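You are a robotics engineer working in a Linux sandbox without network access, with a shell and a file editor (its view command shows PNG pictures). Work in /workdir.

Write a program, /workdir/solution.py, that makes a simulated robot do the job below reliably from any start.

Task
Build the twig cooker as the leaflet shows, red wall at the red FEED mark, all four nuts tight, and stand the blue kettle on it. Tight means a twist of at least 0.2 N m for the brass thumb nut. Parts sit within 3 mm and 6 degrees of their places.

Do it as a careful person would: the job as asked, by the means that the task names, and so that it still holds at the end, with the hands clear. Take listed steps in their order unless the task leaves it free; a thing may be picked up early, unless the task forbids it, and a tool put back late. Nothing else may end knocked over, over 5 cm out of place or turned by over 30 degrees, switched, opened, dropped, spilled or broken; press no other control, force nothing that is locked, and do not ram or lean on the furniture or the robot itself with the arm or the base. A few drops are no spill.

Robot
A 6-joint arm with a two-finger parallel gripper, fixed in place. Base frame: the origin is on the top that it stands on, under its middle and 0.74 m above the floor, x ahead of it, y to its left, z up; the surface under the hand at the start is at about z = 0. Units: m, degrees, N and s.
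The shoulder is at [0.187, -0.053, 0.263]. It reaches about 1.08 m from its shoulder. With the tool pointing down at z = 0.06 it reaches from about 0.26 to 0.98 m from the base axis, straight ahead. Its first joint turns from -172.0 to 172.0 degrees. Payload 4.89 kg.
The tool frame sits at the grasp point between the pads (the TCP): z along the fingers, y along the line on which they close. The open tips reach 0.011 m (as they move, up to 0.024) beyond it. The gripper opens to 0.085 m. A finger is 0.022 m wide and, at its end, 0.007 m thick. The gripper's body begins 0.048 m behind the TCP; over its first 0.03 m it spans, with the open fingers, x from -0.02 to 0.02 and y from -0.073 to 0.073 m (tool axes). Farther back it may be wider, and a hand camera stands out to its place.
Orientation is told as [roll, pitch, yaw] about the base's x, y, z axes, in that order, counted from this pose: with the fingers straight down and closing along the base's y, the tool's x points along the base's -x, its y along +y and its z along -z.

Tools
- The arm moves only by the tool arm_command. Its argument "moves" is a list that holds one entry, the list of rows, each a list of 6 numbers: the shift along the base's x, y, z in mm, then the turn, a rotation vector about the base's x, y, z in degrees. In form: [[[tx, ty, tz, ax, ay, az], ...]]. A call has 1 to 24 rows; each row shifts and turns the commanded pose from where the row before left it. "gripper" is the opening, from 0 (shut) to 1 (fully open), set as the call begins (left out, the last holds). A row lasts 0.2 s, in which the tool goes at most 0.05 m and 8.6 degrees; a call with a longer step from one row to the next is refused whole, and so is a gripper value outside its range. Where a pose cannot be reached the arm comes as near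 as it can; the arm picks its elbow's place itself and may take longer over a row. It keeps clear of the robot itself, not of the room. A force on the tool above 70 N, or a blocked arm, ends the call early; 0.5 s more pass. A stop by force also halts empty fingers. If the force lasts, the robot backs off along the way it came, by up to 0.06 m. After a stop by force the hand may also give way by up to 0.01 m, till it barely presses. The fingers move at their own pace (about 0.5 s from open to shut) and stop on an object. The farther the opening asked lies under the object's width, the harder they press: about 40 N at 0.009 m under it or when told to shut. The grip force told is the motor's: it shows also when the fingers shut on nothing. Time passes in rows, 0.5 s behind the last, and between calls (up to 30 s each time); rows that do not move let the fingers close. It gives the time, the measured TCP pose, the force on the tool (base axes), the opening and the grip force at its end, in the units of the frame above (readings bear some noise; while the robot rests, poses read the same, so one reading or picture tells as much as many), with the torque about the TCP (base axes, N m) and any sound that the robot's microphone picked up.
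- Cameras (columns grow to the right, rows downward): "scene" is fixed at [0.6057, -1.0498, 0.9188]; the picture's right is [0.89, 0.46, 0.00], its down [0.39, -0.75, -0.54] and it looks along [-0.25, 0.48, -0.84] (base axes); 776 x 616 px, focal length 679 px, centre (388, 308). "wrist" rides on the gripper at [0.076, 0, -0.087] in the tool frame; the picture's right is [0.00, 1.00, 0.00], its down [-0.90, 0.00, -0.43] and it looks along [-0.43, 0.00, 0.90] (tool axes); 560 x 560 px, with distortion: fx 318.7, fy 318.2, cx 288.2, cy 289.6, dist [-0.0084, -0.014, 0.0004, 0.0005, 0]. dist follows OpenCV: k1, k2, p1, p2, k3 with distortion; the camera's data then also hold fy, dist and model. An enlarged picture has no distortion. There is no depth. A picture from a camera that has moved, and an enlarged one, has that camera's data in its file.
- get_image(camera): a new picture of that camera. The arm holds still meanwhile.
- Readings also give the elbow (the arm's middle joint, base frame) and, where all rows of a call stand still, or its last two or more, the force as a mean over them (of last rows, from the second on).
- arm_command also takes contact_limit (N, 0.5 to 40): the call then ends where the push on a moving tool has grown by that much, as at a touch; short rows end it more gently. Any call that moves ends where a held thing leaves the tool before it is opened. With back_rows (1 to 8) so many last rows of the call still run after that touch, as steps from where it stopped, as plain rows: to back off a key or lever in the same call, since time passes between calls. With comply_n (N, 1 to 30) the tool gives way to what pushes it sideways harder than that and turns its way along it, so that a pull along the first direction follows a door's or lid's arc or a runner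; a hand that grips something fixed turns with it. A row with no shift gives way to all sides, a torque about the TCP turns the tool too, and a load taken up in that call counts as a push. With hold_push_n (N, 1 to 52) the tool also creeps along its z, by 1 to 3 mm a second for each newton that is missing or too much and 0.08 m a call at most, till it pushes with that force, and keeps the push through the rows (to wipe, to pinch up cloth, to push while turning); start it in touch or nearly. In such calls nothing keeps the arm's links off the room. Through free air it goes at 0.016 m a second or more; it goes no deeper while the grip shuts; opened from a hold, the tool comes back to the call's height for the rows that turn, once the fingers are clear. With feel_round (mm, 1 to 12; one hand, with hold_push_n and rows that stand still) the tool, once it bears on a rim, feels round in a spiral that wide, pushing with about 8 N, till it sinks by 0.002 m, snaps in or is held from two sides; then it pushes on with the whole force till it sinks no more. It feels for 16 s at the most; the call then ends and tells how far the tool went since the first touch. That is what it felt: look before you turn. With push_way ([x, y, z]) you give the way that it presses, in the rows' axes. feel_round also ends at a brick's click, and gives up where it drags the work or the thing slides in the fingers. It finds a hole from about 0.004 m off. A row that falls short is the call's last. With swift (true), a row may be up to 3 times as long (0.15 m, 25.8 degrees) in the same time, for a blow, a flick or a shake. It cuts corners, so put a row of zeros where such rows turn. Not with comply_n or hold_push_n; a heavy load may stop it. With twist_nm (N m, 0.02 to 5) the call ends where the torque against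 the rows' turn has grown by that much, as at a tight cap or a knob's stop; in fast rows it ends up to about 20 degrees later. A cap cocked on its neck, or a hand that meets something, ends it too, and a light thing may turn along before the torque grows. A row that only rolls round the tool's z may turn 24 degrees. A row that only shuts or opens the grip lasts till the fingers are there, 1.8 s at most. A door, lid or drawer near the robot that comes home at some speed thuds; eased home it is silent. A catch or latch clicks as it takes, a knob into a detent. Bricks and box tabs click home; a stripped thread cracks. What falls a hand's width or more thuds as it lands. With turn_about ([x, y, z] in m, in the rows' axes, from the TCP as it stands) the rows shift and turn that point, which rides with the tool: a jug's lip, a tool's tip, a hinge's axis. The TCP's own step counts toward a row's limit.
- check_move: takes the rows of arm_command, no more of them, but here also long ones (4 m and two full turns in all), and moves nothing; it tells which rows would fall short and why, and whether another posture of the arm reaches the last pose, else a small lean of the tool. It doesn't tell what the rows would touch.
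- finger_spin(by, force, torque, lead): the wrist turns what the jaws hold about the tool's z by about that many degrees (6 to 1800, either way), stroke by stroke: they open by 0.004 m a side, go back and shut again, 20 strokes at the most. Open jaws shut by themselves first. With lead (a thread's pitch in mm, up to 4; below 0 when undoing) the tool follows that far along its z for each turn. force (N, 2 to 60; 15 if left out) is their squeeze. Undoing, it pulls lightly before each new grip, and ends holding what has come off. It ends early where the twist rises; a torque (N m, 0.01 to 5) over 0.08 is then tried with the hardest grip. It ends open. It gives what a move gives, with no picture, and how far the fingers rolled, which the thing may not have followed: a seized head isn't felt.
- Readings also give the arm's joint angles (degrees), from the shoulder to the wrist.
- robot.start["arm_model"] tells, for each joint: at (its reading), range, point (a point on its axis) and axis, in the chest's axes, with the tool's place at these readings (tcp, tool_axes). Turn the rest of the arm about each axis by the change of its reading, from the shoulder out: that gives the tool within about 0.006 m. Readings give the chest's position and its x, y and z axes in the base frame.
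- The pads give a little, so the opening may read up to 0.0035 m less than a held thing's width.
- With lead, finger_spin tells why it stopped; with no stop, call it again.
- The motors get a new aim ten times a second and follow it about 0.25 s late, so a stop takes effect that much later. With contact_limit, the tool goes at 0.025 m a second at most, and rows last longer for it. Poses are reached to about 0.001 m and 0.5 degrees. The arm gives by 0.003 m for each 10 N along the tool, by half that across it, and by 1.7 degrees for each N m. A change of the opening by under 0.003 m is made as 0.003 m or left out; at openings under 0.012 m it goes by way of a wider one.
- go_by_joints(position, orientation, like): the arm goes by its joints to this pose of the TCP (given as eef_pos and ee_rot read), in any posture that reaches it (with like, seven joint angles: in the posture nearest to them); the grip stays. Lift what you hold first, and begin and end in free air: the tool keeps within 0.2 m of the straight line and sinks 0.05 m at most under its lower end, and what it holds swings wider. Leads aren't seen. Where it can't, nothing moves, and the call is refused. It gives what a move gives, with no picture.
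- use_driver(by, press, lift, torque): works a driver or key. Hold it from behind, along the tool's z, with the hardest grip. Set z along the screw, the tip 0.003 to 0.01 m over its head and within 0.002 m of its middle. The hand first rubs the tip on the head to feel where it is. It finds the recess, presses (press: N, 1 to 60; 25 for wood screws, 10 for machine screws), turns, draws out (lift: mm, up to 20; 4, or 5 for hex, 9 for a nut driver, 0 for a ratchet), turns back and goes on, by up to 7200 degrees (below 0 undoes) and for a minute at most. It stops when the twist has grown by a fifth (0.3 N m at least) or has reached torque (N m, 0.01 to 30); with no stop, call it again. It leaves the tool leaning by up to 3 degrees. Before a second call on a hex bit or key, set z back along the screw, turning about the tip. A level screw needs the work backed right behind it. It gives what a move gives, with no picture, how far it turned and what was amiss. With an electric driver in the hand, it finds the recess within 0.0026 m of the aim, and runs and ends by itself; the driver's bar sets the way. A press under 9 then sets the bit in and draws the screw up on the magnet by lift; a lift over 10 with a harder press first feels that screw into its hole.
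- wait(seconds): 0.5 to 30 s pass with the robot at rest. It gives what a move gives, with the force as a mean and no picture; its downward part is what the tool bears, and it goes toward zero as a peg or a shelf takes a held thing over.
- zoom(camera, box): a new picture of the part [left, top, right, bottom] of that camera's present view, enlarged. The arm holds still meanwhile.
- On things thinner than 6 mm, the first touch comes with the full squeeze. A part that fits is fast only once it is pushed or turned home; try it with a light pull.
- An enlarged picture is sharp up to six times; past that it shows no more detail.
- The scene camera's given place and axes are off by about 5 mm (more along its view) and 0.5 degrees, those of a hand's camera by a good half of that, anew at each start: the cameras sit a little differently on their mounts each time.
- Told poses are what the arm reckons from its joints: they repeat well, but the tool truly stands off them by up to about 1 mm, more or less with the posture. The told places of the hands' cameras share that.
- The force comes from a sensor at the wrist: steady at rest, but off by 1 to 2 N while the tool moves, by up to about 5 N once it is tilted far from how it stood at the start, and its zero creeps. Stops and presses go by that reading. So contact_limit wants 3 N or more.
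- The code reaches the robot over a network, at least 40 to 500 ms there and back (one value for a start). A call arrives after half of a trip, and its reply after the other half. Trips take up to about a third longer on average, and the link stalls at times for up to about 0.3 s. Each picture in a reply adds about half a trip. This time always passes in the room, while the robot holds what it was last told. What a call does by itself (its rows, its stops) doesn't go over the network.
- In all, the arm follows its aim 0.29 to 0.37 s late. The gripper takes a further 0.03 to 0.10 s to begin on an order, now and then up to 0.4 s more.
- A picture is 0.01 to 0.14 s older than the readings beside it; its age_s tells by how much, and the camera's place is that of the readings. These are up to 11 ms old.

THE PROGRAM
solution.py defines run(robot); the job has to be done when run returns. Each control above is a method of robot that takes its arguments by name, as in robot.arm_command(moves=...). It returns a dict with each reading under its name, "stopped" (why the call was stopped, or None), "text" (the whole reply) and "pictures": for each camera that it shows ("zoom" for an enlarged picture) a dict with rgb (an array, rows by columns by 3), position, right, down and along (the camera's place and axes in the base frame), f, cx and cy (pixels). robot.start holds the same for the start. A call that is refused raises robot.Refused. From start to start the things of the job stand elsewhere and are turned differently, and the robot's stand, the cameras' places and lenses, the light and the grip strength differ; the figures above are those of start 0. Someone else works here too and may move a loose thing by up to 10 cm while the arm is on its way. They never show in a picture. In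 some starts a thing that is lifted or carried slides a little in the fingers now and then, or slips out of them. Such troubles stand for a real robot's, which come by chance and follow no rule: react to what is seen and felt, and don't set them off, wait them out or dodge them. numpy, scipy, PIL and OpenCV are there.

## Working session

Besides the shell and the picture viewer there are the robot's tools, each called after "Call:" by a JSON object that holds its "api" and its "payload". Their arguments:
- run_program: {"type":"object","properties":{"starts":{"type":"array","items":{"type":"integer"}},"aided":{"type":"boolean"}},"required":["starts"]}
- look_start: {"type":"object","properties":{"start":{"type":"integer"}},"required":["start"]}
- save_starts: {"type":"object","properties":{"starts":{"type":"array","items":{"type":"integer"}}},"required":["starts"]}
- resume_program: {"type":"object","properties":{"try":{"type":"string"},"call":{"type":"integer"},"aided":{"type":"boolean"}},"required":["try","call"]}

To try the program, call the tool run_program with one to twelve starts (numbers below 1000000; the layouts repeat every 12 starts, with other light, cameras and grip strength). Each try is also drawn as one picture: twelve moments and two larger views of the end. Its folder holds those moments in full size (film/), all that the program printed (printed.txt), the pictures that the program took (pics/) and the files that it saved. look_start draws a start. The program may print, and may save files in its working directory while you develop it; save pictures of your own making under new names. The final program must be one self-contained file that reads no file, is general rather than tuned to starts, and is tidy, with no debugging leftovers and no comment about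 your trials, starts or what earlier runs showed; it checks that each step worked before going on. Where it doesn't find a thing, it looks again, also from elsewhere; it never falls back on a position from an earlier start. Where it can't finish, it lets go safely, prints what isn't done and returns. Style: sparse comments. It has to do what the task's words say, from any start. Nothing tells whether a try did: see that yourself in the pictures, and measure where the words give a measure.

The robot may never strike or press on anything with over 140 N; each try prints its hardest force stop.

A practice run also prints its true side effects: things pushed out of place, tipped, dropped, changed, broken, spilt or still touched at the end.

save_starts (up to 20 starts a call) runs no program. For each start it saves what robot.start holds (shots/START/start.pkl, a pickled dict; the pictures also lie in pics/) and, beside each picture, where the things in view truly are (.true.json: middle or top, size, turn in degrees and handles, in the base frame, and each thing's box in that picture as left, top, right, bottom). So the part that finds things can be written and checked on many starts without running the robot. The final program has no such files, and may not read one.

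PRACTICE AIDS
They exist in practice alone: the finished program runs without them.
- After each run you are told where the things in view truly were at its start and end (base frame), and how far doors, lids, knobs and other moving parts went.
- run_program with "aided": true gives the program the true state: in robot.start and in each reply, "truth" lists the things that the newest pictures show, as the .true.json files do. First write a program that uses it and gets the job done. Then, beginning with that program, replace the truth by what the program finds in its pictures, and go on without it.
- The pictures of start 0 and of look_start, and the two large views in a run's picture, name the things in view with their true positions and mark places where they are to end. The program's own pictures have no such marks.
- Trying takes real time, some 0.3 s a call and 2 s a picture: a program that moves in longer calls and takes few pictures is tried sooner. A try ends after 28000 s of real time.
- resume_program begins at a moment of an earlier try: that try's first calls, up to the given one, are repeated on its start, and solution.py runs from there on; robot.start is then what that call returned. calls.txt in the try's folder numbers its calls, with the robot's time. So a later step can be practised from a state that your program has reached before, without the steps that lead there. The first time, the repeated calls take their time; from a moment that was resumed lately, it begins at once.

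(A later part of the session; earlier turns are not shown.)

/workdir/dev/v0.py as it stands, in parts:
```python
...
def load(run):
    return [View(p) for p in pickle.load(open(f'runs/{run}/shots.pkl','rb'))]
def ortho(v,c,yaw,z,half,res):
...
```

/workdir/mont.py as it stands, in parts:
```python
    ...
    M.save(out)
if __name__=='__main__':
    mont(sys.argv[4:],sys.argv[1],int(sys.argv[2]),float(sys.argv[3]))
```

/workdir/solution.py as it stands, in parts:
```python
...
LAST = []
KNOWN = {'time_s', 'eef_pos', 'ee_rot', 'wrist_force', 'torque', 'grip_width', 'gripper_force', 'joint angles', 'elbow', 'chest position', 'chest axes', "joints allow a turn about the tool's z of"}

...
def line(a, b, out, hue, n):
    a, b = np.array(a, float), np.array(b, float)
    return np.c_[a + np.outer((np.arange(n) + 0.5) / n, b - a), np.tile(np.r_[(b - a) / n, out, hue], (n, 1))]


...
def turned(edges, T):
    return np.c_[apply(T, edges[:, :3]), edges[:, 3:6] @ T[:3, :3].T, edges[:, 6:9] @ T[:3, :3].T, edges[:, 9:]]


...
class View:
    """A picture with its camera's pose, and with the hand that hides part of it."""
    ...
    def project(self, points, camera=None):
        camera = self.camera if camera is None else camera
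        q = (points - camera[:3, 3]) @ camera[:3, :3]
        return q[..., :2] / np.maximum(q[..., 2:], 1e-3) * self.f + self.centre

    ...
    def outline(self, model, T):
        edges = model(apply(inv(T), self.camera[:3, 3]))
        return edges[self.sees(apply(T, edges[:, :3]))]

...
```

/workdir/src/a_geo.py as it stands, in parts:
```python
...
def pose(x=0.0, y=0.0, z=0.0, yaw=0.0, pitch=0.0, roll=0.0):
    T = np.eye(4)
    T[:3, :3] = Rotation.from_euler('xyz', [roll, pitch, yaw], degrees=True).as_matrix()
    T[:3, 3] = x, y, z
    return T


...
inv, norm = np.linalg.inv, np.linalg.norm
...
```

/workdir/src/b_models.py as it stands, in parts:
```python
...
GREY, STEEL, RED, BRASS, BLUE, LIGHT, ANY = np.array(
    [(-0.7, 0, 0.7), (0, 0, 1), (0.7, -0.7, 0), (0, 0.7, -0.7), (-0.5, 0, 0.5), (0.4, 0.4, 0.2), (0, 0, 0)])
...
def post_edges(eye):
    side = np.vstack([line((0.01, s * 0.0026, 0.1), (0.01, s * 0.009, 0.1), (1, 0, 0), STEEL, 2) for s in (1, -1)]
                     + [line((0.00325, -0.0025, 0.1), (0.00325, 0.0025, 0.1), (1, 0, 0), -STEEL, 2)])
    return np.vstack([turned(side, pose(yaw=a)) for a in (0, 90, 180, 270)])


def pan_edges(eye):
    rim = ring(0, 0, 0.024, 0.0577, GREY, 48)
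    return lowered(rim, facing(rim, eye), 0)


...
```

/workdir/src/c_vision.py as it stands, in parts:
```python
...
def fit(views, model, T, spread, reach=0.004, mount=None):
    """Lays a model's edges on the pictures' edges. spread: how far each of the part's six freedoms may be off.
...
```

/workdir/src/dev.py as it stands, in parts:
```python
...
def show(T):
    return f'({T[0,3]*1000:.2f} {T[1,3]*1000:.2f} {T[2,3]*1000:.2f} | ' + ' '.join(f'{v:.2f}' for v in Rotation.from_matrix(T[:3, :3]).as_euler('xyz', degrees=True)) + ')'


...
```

```bash
cd /workdir; R=$(ls -d runs/* | tail -1); sed -e 's/: the force on the tool changed.*//' $R/printed.txt | grep -v '>> arm_command \(mean\|stopped in row [0-9]*$\)' | grep -v 'send [0-9]* {} ' | cut -c1-150 | head -90; grep 'since' $R/printed.txt
cat > dev/ov.py <<'E'
import sys,glob,pickle,importlib.util,numpy as np,cv2
def lib(path='solution.py'):
    sp=importlib.util.spec_from_file_location('s',path); m=importlib.util.module_from_spec(sp); sp.loader.exec_module(m); return m
def shots(S,run):
    run=glob.glob(f'/workdir/runs/{run}*')[0]
    D=pickle.load(open(run+'/shots.pkl','rb'))
    files=[f for f in sorted(glob.glob(run+'/pics/*.png'),key=lambda f:int(f.split('/')[-1].split('_')[0])) if not f.split('/')[-1].startswith('000')]
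    import json
    meta=[json.load(open(f[:-3]+'json')) for f in files]; k=0
    for d in D:
        while k<len(files) and not (abs(meta[k]['f']-d['picture']['f'])<.1 and np.allclose(meta[k]['position'],d['picture']['position'],atol=2e-4) and abs(meta[k]['cx']-d['picture']['cx'])<.1): k+=1
        d['file']=files[k] if k<len(files) else None; k+=1
    return D
def view(S,d):
    return S.View(dict(d['picture'],rgb=cv2.imread(d['file'])[...,::-1].copy()),d['mount'],d['tool'],d['width'])
def draw(S,v,fits,gain=1.3,sc=1,text=''):
    im=cv2.resize(np.clip(v.rgb*gain,0,255).astype(np.uint8),None,fx=sc,fy=sc,interpolation=cv2.INTER_CUBIC)
    for model,T in fits:
        E=v.outline(model,T)
        if not len(E): continue
        E=S.turned(E,T)
        for a,b in zip(v.project(E[:,:3]-E[:,3:6]*.25),v.project(E[:,:3]+E[:,3:6]*.25)):
            cv2.line(im,tuple(map(int,(a+.5)*sc*16-8)),tuple(map(int,(b+.5)*sc*16-8)),(0,255,0),1,cv2.LINE_AA,4)
    cv2.putText(im,text,(4,16),0,.5,(255,255,0),1,cv2.LINE_AA)
    return im[...,::-1]
def sheet(ims,out='/workdir/v/a.png',cols=3):
    h=max(i.shape[0] for i in ims); w=max(i.shape[1] for i in ims)
    ims=[np.pad(i,((0,h-i.shape[0]),(0,w-i.shape[1]),(0,0))) for i in ims]
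    cols=min(cols,len(ims))
    while len(ims)%cols: ims.append(ims[0]*0)
    cv2.imwrite(out,np.vstack([np.hstack(ims[i:i+cols]) for i in range(0,len(ims),cols)]))
if __name__=='__main__':
    S=lib(); D=shots(S,sys.argv[1]); ims=[]
    for k in sys.argv[2:]:
        d=D[int(k)]; v=view(S,d)
        f=[(getattr(S,n if n.endswith('_edges') else n+'_edges'),T) for n,T,_ in d['fits'] if hasattr(S,n+'_edges') or hasattr(S,n)]
        ims.append(draw(S,v,f,text=k+' '+' '.join(f'{n} {s if s is None else round(s,2)}' for n,_,s in d['fits']),sc=1 if len(sys.argv)<=8 else .75))
    sheet(ims,cols=3 if len(ims)<=6 else 4)
E
python dev/ov.py 007 7 8 9 30 31 32
```

```text
[1] (np.float64(-80.06273096370099), np.float64(0.5005693926027663), np.float64(104.93726903629903)) True
[4] (np.float64(-73.59863428709475), np.float64(0.4567608122946291), np.float64(21.40136571290524)) True
[6] (np.float64(-76.19105402562984), np.float64(0.5699251388732329), np.float64(-71.19105402562984)) True
[8] (np.float64(-92.12687961332014), np.float64(0.46270644146920653), np.float64(-86.90166350839819)) True
[10] (np.float64(-81.299474286187), np.float64(0.5341324361349634), np.float64(-166.299474286187)) False
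[12] (np.float64(-78.49482929886152), np.float64(0.3613703677517971), np.float64(15.362155130203988)) True
[15] (267.44 -517.25 0.45 | -0.04 0.06 85.25) 0.964200477326969 (1.63 -0.15 6.51 | -0.13 0.15 -0.14)
[15] (267.49 -517.29 0.42 | -0.04 0.05 85.25) 0.96
[15] (267.47 -517.07 0.76 | -0.04 0.06 85.25) 1.0
[15] (267.49 -517.40 0.73 | -0.04 0.06 85.26) 0.9823008849557522
[15] (267.29 -517.11 0.47 | -0.04 0.06 85.20) 0.9236641221374046
[15] (267.44 -517.11 0.22 | -0.04 0.05 85.28) 0.9673202614379085
[15] (267.34 -517.33 0.44 | -0.04 0.06 85.26) 0.9342105263157895
[17] send 14 {'gripper': 0.4} [ 0.3153 -0.8761  0.2398] F [ 0.4  0.3 -0.4] w 0.034 stop None
[19] fit post (316.23 -878.61 12.03 | -0.00 0.00 61.68) 0.88 shot 6
[21] send 7 {'contact_limit': 6} [ 0.3163 -0.8776  0.1044] F [ 0.  -0.4 -0.3] w 0.034 stop None
[22] fit post (315.82 -879.43 11.78 | -0.00 -0.00 61.54) 1.0 shot 7
[23] send 3 {'gripper': 0.0} [ 0.3163 -0.8776  0.1043] F [ 0.  -0.1 -0.5] w 0.0199 stop None
[23] held (12.66 0.45 91.67 | -179.99 9.00 0.06)
[25] fit held (315.62 -879.63 21.58 | -0.00 -0.00 61.54) None shot 8
[28] fit held (196.51 -576.57 162.80 | -0.30 0.00 -5.15) None shot 9
[28] fit post (196.02 -577.15 162.82 | -0.22 0.37 -5.32) 0.79 shot 9
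[28] (-0.43 -0.62 0.01 | 0.07 0.37 -0.17)
[29] fit hearth (267.40 -517.42 0.58 | -0.04 0.06 85.25) 1.0 shot 10
[31] lined up 2 [-0.2621 -0.0926 -0.7309] [-0.0348  0.2615 -0.1468]
[32] fit held (197.54 -576.54 135.19 | 0.00 -0.30 -4.60) None shot 11
[33] send 20 {'contact_limit': 4} [ 0.1978 -0.5762  0.2196] F [-0.6 -0.6 -1.1] w 0.0199 stop stopped in row 15
[33] bottom (-64.64 65.36 126.23 | 0.06 -0.16 -89.85)
[34] send 3 {'hold_push_n': 6, 'feel_round': 3, 'push_way': [0, 0, -1]} [ 0.1973 -0.5764  0.1491] F [-5.7  2.8  1.4] w 0.0199 stop None
[34] bottom (-64.65 66.21 55.74 | 0.15 0.04 -89.87)
[35] send 7 {'contact_limit': 8} [ 0.1971 -0.5762  0.1239] F [-5.4  2.6  1.9] w 0.0199 stop None
[36] send 7 {'contact_limit': 8} [ 0.1973 -0.5765  0.1041] F [-1.1 -0.2  0.5] w 0.0199 stop stopped in row 7
[37] send 7 {'contact_limit': 8} [ 0.1973 -0.5765  0.1041] F [-1.  -0.3  0.5] w 0.0199 stop stopped in row 3
[38] send 7 {'contact_limit': 8} [ 0.1974 -0.5763  0.1041] F [-4.3 -1.4  0.1] w 0.0199 stop stopped in row 3
[39] send 12 {'contact_limit': 6} [ 0.1974 -0.5762  0.104 ] F [-1.1 -0.4  0.6] w 0.0199 stop stopped in row 4
[39] bottom (-64.56 66.00 10.64 | 0.06 -0.06 -89.85)
[40] send 3 {'gripper': 0.4} [ 0.1986 -0.5766  0.1038] F [-0.3  0.1 -0.8] w 0.0343 stop None
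[42] fit post (197.31 -576.91 11.53 | -0.06 -0.04 -4.72) 0.92 shot 12
[42] (0.06 -0.27 -0.93 | 0.00 0.00 0.02)
[44] send 14 {'gripper': 0.4} [ 0.293  -0.9189  0.2397] F [ 0.6 -0.7 -0.7] w 0.0343 stop None
[46] fit post (292.47 -922.77 11.99 | 0.00 0.00 61.50) 0.92 shot 13
[48] send 7 {'contact_limit': 6} [ 0.2938 -0.9203  0.1036] F [ 0.1 -0.8 -0.6] w 0.0343 stop None
[49] fit post (292.16 -923.23 12.14 | -0.00 0.00 61.64) 1.0 shot 14
[50] send 3 {'gripper': 0.0} [ 0.2939 -0.9203  0.1038] F [ 0.1 -0.4 -0.3] w 0.0199 stop None
[50] held (29.21 0.18 86.95 | 179.66 20.70 -0.44)
[52] fit held (292.16 -923.33 21.94 | -0.00 0.00 61.74) None shot 15
[55] fit held (208.14 -447.14 162.85 | -0.19 0.30 -4.43) None shot 16
[55] fit post (207.50 -447.67 163.30 | -0.14 0.11 -4.72) 0.94 shot 16
[55] (-0.60 -0.58 0.45 | 0.05 -0.19 -0.30)
[56] fit hearth (267.18 -517.44 0.54 | -0.04 0.06 85.29) 0.9 shot 17
[61] lined up 5 [-0.0318 -0.1901 -0.1865] [-0.0426  0.162   0.0532]
[62] fit held (208.06 -446.89 134.52 | 0.00 -0.20 -4.80) None shot 18
[63] send 20 {'contact_limit': 4} [ 0.2106 -0.4466  0.213 ] F [-2.1 -0.5 -1. ] w 0.0199 stop None
[63] bottom (65.59 65.43 120.20 | 0.06 0.14 -90.15)
[64] send 7 {'contact_limit': 8} [ 0.2104 -0.447   0.188 ] F [-1.3  0.2 -0.4] w 0.0199 stop None
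[65] send 7 {'contact_limit': 8} [ 0.21   -0.4471  0.1625] F [-0.7 -0.2 -1.3] w 0.0199 stop None
[66] send 7 {'contact_limit': 8} [ 0.21   -0.4465  0.1373] F [-2.7  0.  -0.5] w 0.0199 stop None
[67] send 7 {'contact_limit': 8} [ 0.2098 -0.447   0.1132] F [-5.9  3.3  1.8] w 0.0199 stop None
[68] send 12 {'contact_limit': 6} [ 0.2099 -0.4471  0.1033] F [-1.3 -0.1 -0.6] w 0.0199 stop stopped in row 12
[68] bottom (65.29 65.84 10.49 | 0.15 -0.06 -90.09)
[69] send 3 {'gripper': 0.4} [ 0.2108 -0.4465  0.1034] F [-0.2 -0.5 -0.8] w 0.0343 stop None
[71] fit post (207.34 -447.55 11.01 | -0.06 -0.04 -4.78) 0.88 shot 19
[71] (-0.65 -0.52 -1.33 | 0.00 0.00 -0.03)
[73] send 24 {'gripper': 0.4} [ 0.3466 -0.8353  0.2395] F [0.  0.3 0.4] w 0.0343 stop None
[74] send 5 {'gripper': 0.4} [ 0.3733 -0.9092  0.2392] F [0.1 0.1 0.1] w 0.0343 stop None
[76] fit post (379.10 -912.16 11.73 | 0.00 0.00 61.43) 1.0 shot 20
[78] send 7 {'contact_limit': 6} [ 0.3763 -0.9106  0.1041] F [-0.3  0.4  0.3] w 0.0343 stop None
[79] fit post (379.26 -912.19 12.48 | -0.00 0.00 61.56) 1.0 shot 21
[80] send 3 {'gripper': 0.0} [ 0.3762 -0.9107  0.1043] F [-0.5  0.   1.1] w 0.0199 stop None
[80] held (34.54 0.46 85.14 | -155.80 0.31 89.76)
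[82] fit held (379.16 -912.29 22.08 | -0.00 0.00 61.56) None shot 22
[86] fit held (326.51 -586.32 161.89 | -0.00 -0.37 -94.74) None shot 23
[86] fit post (326.11 -586.53 162.07 | -1.02 -0.15 -94.82) 1.0 shot 23
[86] (0.24 -0.38 0.18 | -1.02 0.22 -0.08)
[87] fit hearth (267.71 -517.03 0.49 | -0.04 0.05 85.29) 0.84 shot 24
[92] lined up 5 [-0.0513  0.1939  0.0708] [0.2223 0.0392 0.0316]
[93] fit held (326.88 -587.58 134.49 | 0.10 -0.27 -94.78) None shot 25
[94] send 20 {'contact_limit': 4} [ 0.3297 -0.5875  0.2212] F [-0.4 -0.4 -0.5] w 0.0199 stop stopped in row 12
[94] bottom (-65.43 -64.70 128.33 | -0.04 -0.22 -179.93)
[95] send 3 {'hold_push_n': 6, 'feel_round': 3, 'push_way': [0, 0, -1]} [ 0.3275 -0.5871  0.1412] F [-0.4 -0.9 -1.6] w 0.0199 stop None
[95] bottom (-64.69 -62.58 48.33 | 0.06 0.06 -179.95)
[96] send 7 {'contact_limit': 8} [ 0.3275 -0.5871  0.1156] F [ 0.3 -0.7 -1.7] w 0.0199 stop None
[97] send 7 {'contact_limit': 8} [ 0.3274 -0.5869  0.1041] F [-0.5 -0.8  0.2] w 0.0199 stop stopped in row 6
[98] send 7 {'contact_limit': 8} [ 0.3275 -0.587   0.1041] F [-0.7 -0.7  0.6] w 0.0199 stop stopped in row 3
[99] send 7 {'contact_limit': 8} [ 0.3276 -0.587   0.1041] F [-0.7 -0.8  0.6] w 0.0199 stop stopped in row 3
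[100] send 12 {'contact_limit': 6} [ 0.3276 -0.587   0.1041] F [-0.1 -0.6 -0.1] w 0.0199 stop stopped in row 4
[100] bottom (-64.55 -62.48 11.24 | -0.04 0.06 -179.95)
[101] send 3 {'gripper': 0.4} [ 0.3276 -0.587   0.1041] F [ 0.  -0.7 -0.4] w 0.0343 stop None
[103] fit post (326.78 -587.45 11.59 | 0.04 -0.06 -94.89) 0.92 shot 26
[103] (0.06 -0.04 -0.97 | -0.00 0.00 -0.14)
[95]    >> arm_command mean force: [-0.27, -0.39, -0.18] | the tool went since the first touch: [-0.0025, 0.0006, -0.0798]
[123]    >> arm_command mean force: [-0.58, -0.73, -1.24] | the tool went since the first touch: [-0.0011, 0.0003, -0.064]
```

View /workdir/v/a.png

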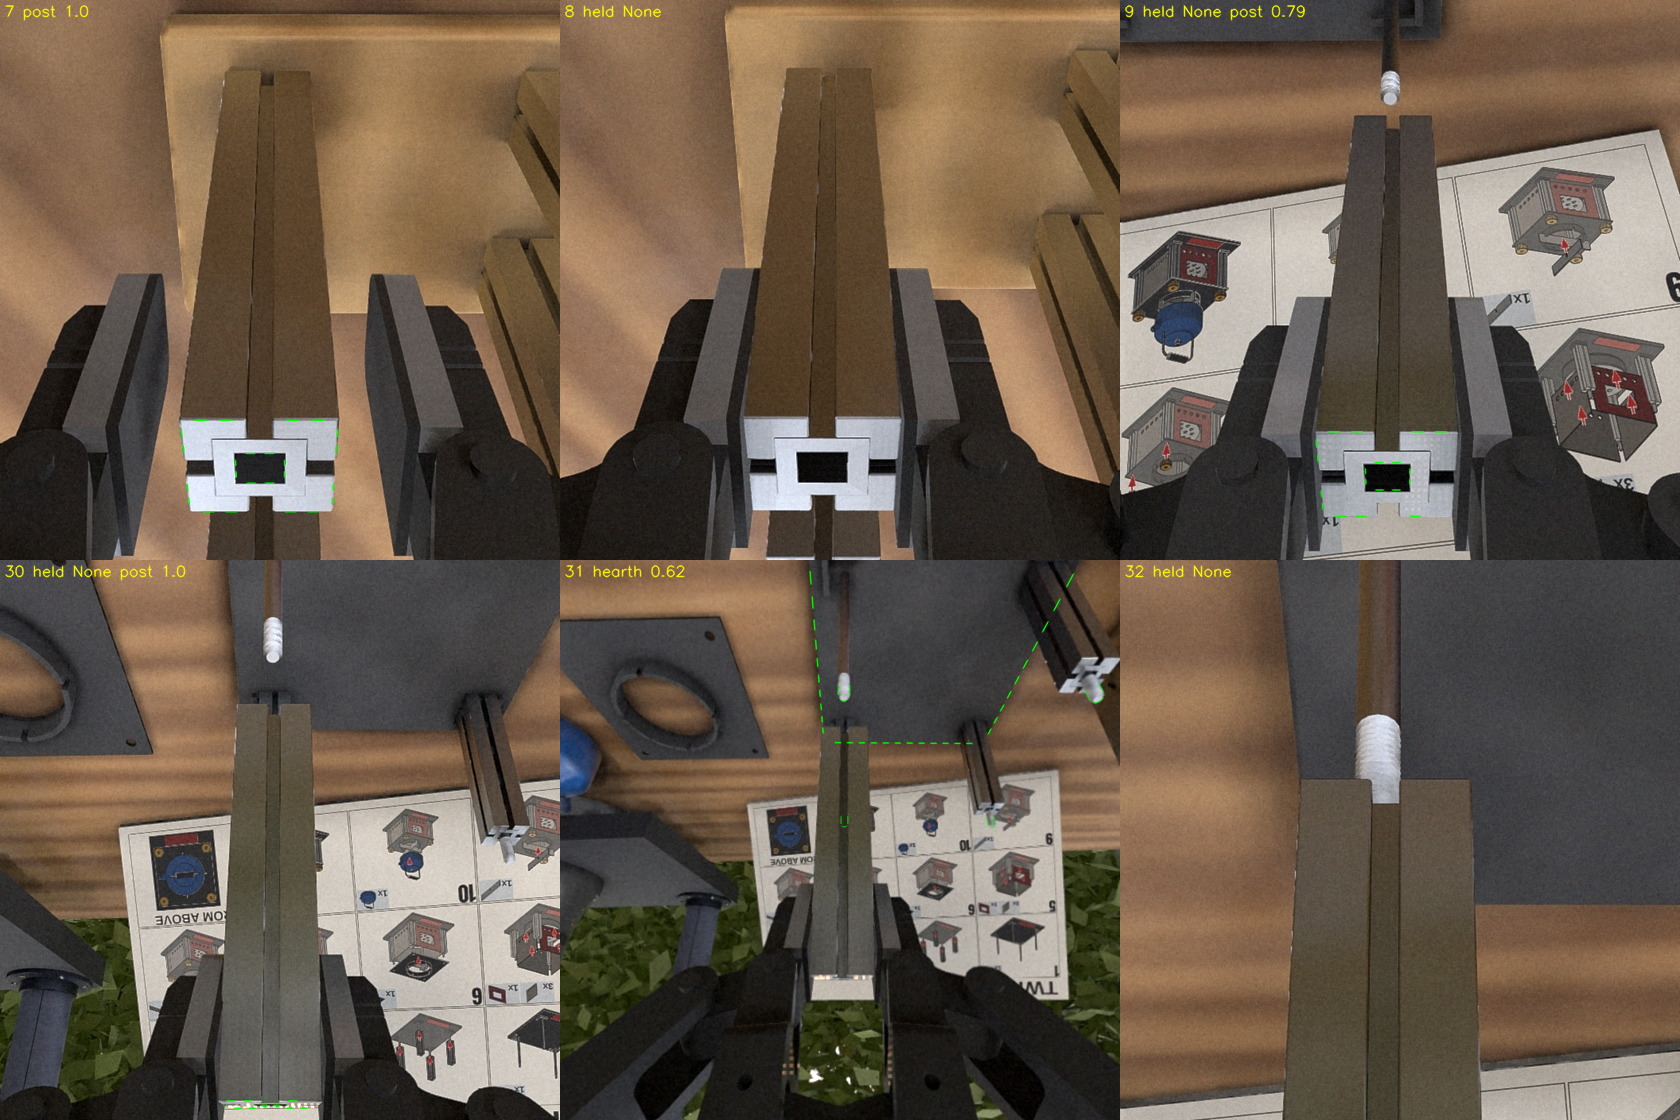

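```bash
cd /workdir; python - <<'E'
import re
s=open('src/b_models.py').read()
s=s.replace('''def pan_edges(eye):''','''def held_post_edges(eye):
    face = [line((0.01, y, 0.002), (0.01, y, 0.098), (0, np.sign(y), 0), ANY, n)
            for y, n in ((-0.01, 16), (0.01, 16), (-0.0016, 8), (0.0016, 8))]
    face += [line((0.01, s * 0.0024, z), (0.01, s * 0.0092, z), (0, 0, 1), ANY, 4) for s in (1, -1) for z in (0, 0.1)]
    face = turned(np.vstack(face), pose(yaw=90 * round(np.arctan2(eye[1], eye[0]) * 2 / np.pi)))
    return np.vstack([face, post_edges(eye)]) if eye[2] > 0.135 else face


def pan_edges(eye):''')
open('src/b_models.py','w').write(s)
E
cat src/a_geo.py src/dev.py src/b_models.py src/c_vision.py src/d_arm.py > dev/cur.py
cat > dev/t1.py <<'E'
import sys; sys.path.insert(0,'dev')
from ov import *
S=lib('dev/cur.py'); D=shots(S,'007'); ims=[]
H=S.pose(.26744,-.51725,.00045,85.25)
for k0 in (7,14,21,28):
  for k in (k0,k0+1,k0+2,k0+4):
    d=D[k]; v=view(S,d); T0=d['fits'][0][1]
    T,s=S.fit([v],S.held_post_edges,T0,(.002,.002,.002,2,2,1))
    print(k,'in tool',S.show(S.inv(v.tool)@T),'vs',S.show(S.inv(T0)@T),round(s,2), S.show(S.inv(H)@T) if k>k0+1 else '')
    if k==k0+2: ims.append(draw(S,v,[(S.held_post_edges,T)]))
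  vs=[view(S,D[k]) for k in (k0+2,k0+3)]
  T,s=S.fit(vs,S.hearth_edges,H,(.001,.001,.001,.05,.05,.2),.002); print('  hearth',S.show(S.inv(H)@T),s)
sheet(ims,cols=4)
E
python dev/t1.py
```

```text
7 in tool (13.46 0.60 91.38 | 179.91 9.27 -0.02) vs (0.84 -0.15 0.26 | -0.09 -0.27 0.08) 0.98 
8 in tool (13.59 1.42 90.93 | 179.86 8.91 -0.11) vs (1.04 -0.97 0.58 | -0.12 0.09 0.17) 0.95 
9 in tool (14.35 1.01 91.30 | 179.82 9.11 -0.14) vs (1.14 -1.01 0.48 | -0.16 -0.11 0.13) 0.95 (-66.00 64.64 162.83 | -0.46 -0.11 -90.27)
11 in tool (14.52 0.90 91.46 | 179.85 8.95 -0.00) vs (1.28 -0.90 0.30 | -0.15 0.05 0.00) 1.0 (-65.77 63.47 135.05 | -0.15 -0.25 -89.85)
  hearth (-0.13 -0.06 0.17 | -0.02 0.00 -0.01) 0.9873417721518988
14 in tool (29.77 0.50 86.32 | 179.56 20.82 -0.34) vs (0.70 -0.25 0.18 | -0.14 -0.12 -0.00) 0.99 
15 in tool (29.82 0.75 86.71 | -179.88 20.96 0.27) vs (0.65 -0.58 0.01 | 0.21 -0.26 -0.67) 0.92 
16 in tool (30.59 0.80 86.52 | 179.79 21.40 -0.28) vs (0.42 -0.80 0.73 | -0.11 -0.40 0.26) 0.99 (64.17 64.48 163.13 | -0.30 -0.10 -89.42)
18 in tool (30.59 0.84 86.88 | 179.87 20.48 -0.06) vs (0.29 -0.84 0.40 | -0.11 0.52 0.05) 0.94 (64.36 64.71 134.47 | -0.11 0.32 -90.00)
  hearth (-0.14 0.13 0.26 | -0.02 0.01 -0.02) 0.8888888888888888
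21 in tool (35.76 0.25 84.59 | -155.03 0.21 89.77) vs (-0.07 1.30 -0.20 | 0.77 0.08 -0.04) 1.0 
22 in tool (35.05 0.23 84.87 | -155.54 0.17 90.00) vs (-0.22 0.57 0.04 | 0.26 0.03 -0.27) 1.0 
23 in tool (36.92 0.99 84.07 | -155.98 0.54 89.42) vs (0.99 2.79 0.49 | 0.03 -0.25 0.75) 0.94 (-64.92 -67.37 161.94 | 0.02 -0.62 -179.24)
25 in tool (36.48 0.43 85.61 | -156.29 -0.14 90.48) vs (0.43 1.76 -0.74 | -0.28 -0.07 -0.50) 0.97 (-65.60 -66.82 133.30 | -0.18 -0.34 179.47)
  hearth (0.35 -0.21 -0.00 | -0.04 0.01 0.02) 0.7906976744186046
28 in tool (54.30 -0.34 72.72 | -140.25 0.17 89.74) vs (-0.01 1.29 -0.24 | 0.75 0.03 -0.09) 1.0 
29 in tool (53.49 -0.06 73.07 | -140.74 0.46 89.81) vs (0.27 0.43 0.21 | 0.26 -0.24 0.14) 1.0 
30 in tool (54.68 0.30 72.44 | -140.63 -0.11 89.96) vs (0.30 1.94 0.51 | 0.37 0.11 -0.03) 0.95 (65.01 -66.25 161.23 | 0.67 -0.04 -179.66)
32 in tool (54.57 0.67 73.45 | -141.51 0.14 89.95) vs (0.67 1.22 -0.20 | -0.51 -0.08 0.13) 0.97 (64.22 -66.02 134.53 | -0.51 -0.00 179.92)
  hearth (0.31 0.15 0.23 | -0.01 0.02 -0.05) 0.6308724832214765
```

```bash
cd /workdir; ls; ls src dev runs; wc -l src/* dev/*.py; nproc; free -g
```

```text
dev
mont.py
pics
runs
shots
solution.py
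src
start0
v
dev:
base0.py
cur.py
e1.py
e2.py
e3.py
e4.py
fix0.npy
m1.py
m2.py
m3.py
m4.py
m5.py
ov.py
t1.py
v0.py

runs:
002_start0
003_start10
004_start0
005_start0
006_start0
007_start0

src:
a_geo.py
b_models.py
c_vision.py
d_arm.py
dev.py
   80 src/a_geo.py
  116 src/b_models.py
  100 src/c_vision.py
  114 src/d_arm.py
   51 src/dev.py
   46 dev/base0.py
  461 dev/cur.py
   19 dev/e1.py
   42 dev/e2.py
   23 dev/e3.py
   58 dev/e4.py
   29 dev/m1.py
   29 dev/m2.py
   62 dev/m3.py
   16 dev/m4.py
   33 dev/m5.py
   38 dev/ov.py
   13 dev/t1.py
   95 dev/v0.py
 1425 total
2
               total        used        free      shared  buff/cache   available
Mem:               3           0           3           0           0           3
Swap:              0           0           0
```

```bash
cd /workdir; cat src/a_geo.py src/b_models.py
```

```text
"""Builds the twig cooker as its leaflet shows and stands the kettle on it.

Poses are 4 x 4 matrices in the base frame. A part's frame lies at the middle of its underside.
"""
import cv2
import numpy as np
from scipy.ndimage import gaussian_filter1d
from scipy.spatial.transform import Rotation

UP = np.array([0.0, 0.0, 1.0])


class Trouble(Exception):
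    """A step did not work."""


def pose(x=0.0, y=0.0, z=0.0, yaw=0.0, pitch=0.0, roll=0.0):
    T = np.eye(4)
    T[:3, :3] = Rotation.from_euler('xyz', [roll, pitch, yaw], degrees=True).as_matrix()
    T[:3, 3] = x, y, z
    return T


def nudge(v):
    T = np.eye(4)
    T[:3, :3] = cv2.Rodrigues(np.array(v[3:6], float))[0]
    T[:3, 3] = v[:3]
    return T


def moved(T, shift):
    T = T.copy()
    T[:3, 3] += shift
    return T


def apply(T, points):
    return np.asarray(points, float) @ T[:3, :3].T + T[:3, 3]


def turn_between(A, B):
    return Rotation.from_matrix(B[:3, :3] @ A[:3, :3].T).as_rotvec(degrees=True)


def yaw_of(T):
    return np.degrees(np.arctan2(-T[0, 1], T[1, 1]))


def apart(A, B):
    return norm(A[:2, 3] - B[:2, 3])


def corners(hx, hy, z0, z1):
    return np.array([[x, y, z] for x in (-hx, hx) for y in (-hy, hy) for z in (z0, z1)])


inv, norm = np.linalg.inv, np.linalg.norm
DOWN = np.diag([-1.0, 1.0, -1.0, 1.0])
CAMERA = pose(0.076, 0, -0.087, pitch=-25.5) @ pose(yaw=90)


def hand_boxes(width):
    """Boxes in the tool frame that hold the fingers, the body and (last) the camera."""
    tip, h = 0.024 - 0.013 * (max(width, 0) / 0.085) ** 2.5, width / 2
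    finger = [((-0.012, h, tip - 0.04), (0.012, h + 0.014, tip)),
              ((-0.016, h + 0.004, tip - 0.07), (0.016, h + 0.022, tip - 0.03)),
              ((-0.02, h * 0.6, -0.09), (0.02, h * 0.5 + 0.04, tip - 0.052)),
              ((-0.02, 0, -0.09), (0.02, 0.073, -0.048))]
    other = [((a[0], -b[1], a[2]), (b[0], -a[1], b[2])) for a, b in finger]
    rest = [((-0.048, -0.038, -0.24), (0.038, 0.038, -0.075)), ((0.04, -0.013, -0.13), (0.1, 0.013, -0.083))]
    return np.array(finger + other + rest)


def clearance(tool, width, points):
    if not len(points):
        return 1.0
    boxes, q = hand_boxes(width), apply(inv(tool), points)[:, None]
    return norm(np.maximum(np.maximum(boxes[:, 0] - q, q - boxes[:, 1]), 0), axis=2).min()


# Outlines. A row is a piece of edge: middle, run, outward direction, and the colour mix that is
# greater inside than outside (all zero: any contrast). They depend on the eye's place in the part's frame.

GREY, STEEL, RED, BRASS, BLUE, LIGHT, ANY = np.array(
    [(-0.7, 0, 0.7), (0, 0, 1), (0.7, -0.7, 0), (0, 0.7, -0.7), (-0.5, 0, 0.5), (0.4, 0.4, 0.2), (0, 0, 0)])
ROD, ROD_TOP, FLOOR, POST_TOP, PLATE_TOP = 0.065, 0.129, 0.012, 0.112, 0.1145
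RODS = [(-ROD, ROD), (ROD, ROD), (ROD, -ROD), (-ROD, -ROD)]


def line(a, b, out, hue, n):
    a, b = np.array(a, float), np.array(b, float)
    return np.c_[a + np.outer((np.arange(n) + 0.5) / n, b - a), np.tile(np.r_[(b - a) / n, out, hue], (n, 1))]


def ring(x, y, z, r, hue, n):
    a = (np.arange(n) + 0.5) * 2 * np.pi / n
    out = np.c_[np.cos(a), np.sin(a), 0 * a]
    return np.c_[out * r + (x, y, z), np.cross(UP, out) * 2 * np.pi * r / n, out, np.tile(hue, (n, 1))]


def rectangle(y, z, hx, hy, hue, nx, ny, part=0.9):
    return np.vstack([line((-hx * part, y + s * hy, z), (hx * part, y + s * hy, z), (0, s, 0), hue, nx) for s in (1, -1)]
                     + [line((s * hx, y - hy * part, z), (s * hx, y + hy * part, z), (s, 0, 0), hue, ny) for s in (1, -1)])


def tube(a, b, r, hue, n, eye):
    a, b = np.array(a, float), np.array(b, float)
    out = np.cross(b - a, eye - a)
    out /= norm(out)
    return np.vstack([line(a + s * r * out, b + s * r * out, s * out, hue, n) for s in (1, -1)])


def facing(edges, eye):
    return ((eye - edges[:, :3]) * edges[:, 6:9]).sum(1) > 0


def lowered(edges, which, z):
    edges[which, 2] = z
    return edges


def turned(edges, T):
    return np.c_[apply(T, edges[:, :3]), edges[:, 3:6] @ T[:3, :3].T, edges[:, 6:9] @ T[:3, :3].T, edges[:, 9:]]


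def label_edges(eye):
    return rectangle(-0.0931, FLOOR, 0.0452, 0.01315, RED, 20, 6)


def base_edges(eye):
    base = rectangle(-0.011, 0.01, 0.0881, 0.0991, GREY, 12, 12)
    return np.vstack([label_edges(eye), lowered(base, facing(base, eye), 0.005)])


def rod_edges(eye):
    edges = []
    for x, y in RODS:
        top = ring(x, y, 0.1287, 0.0021, STEEL, 12)
        edges += [tube((x, y, 0.119), (x, y, 0.127), 0.003, STEEL, 4, eye), top[(eye - (x, y, 0)) @ top[:, 6:9].T < -0.03]]
    return np.vstack(edges)


def hearth_edges(eye):
    return np.vstack([base_edges(eye), rod_edges(eye)])


def post_edges(eye):
    side = np.vstack([line((0.01, s * 0.0026, 0.1), (0.01, s * 0.009, 0.1), (1, 0, 0), STEEL, 2) for s in (1, -1)]
                     + [line((0.00325, -0.0025, 0.1), (0.00325, 0.0025, 0.1), (1, 0, 0), -STEEL, 2)])
    return np.vstack([turned(side, pose(yaw=a)) for a in (0, 90, 180, 270)])


def held_post_edges(eye):
    face = [line((0.01, y, 0.002), (0.01, y, 0.098), (0, np.sign(y), 0), ANY, n)
            for y, n in ((-0.01, 16), (0.01, 16), (-0.0016, 8), (0.0016, 8))]
    face += [line((0.01, s * 0.0024, z), (0.01, s * 0.0092, z), (0, 0, 1), ANY, 4) for s in (1, -1) for z in (0, 0.1)]
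    face = turned(np.vstack(face), pose(yaw=90 * round(np.arctan2(eye[1], eye[0]) * 2 / np.pi)))
    return np.vstack([face, post_edges(eye)]) if eye[2] > 0.135 else face


def pan_edges(eye):
    rim = ring(0, 0, 0.024, 0.0577, GREY, 48)
    return lowered(rim, facing(rim, eye), 0)


def grate_edges(eye):
    holes = [ring(r * np.cos(a), r * np.sin(a), 0.009, 0.0042, -STEEL, 4)
             for n, r in ((14, 0.041), (8, 0.026)) for a in np.arange(n) * 2 * np.pi / n]
    return np.vstack([ring(0, 0, 0.009, 0.058, STEEL, 48)] + holes)


def wall_edges(eye):
    return rectangle(0, 0.099, 0.0582, 0.00105, STEEL, 20, 2)


def feed_wall_edges(eye):
    return rectangle(0, 0.099, 0.0582, 0.00105, LIGHT, 20, 2)


def plate_edges(eye):
    rim, flue = rectangle(0, 0.0022, 0.0781, 0.0781, GREY, 14, 14), ring(0, 0, 0, 0.0417, -GREY, 36)
    return np.vstack([lowered(rim, facing(rim, eye), 0), lowered(flue, facing(flue, eye), 0.019)])


def nut_edges(eye):
    return np.vstack([ring(0, 0, 0.018, 0.012, BRASS, 24), ring(0, 0, 0.018, 0.0032, -BRASS, 12)])


def bar_edges(eye):
    return rectangle(0, 0.024, 0.06, 0.0015, STEEL, 20, 2)


def kettle_edges(eye):
    return tube((-0.02, 0, 0.112), (0.02, 0, 0.112), 0.007, ANY, 8, eye)
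```

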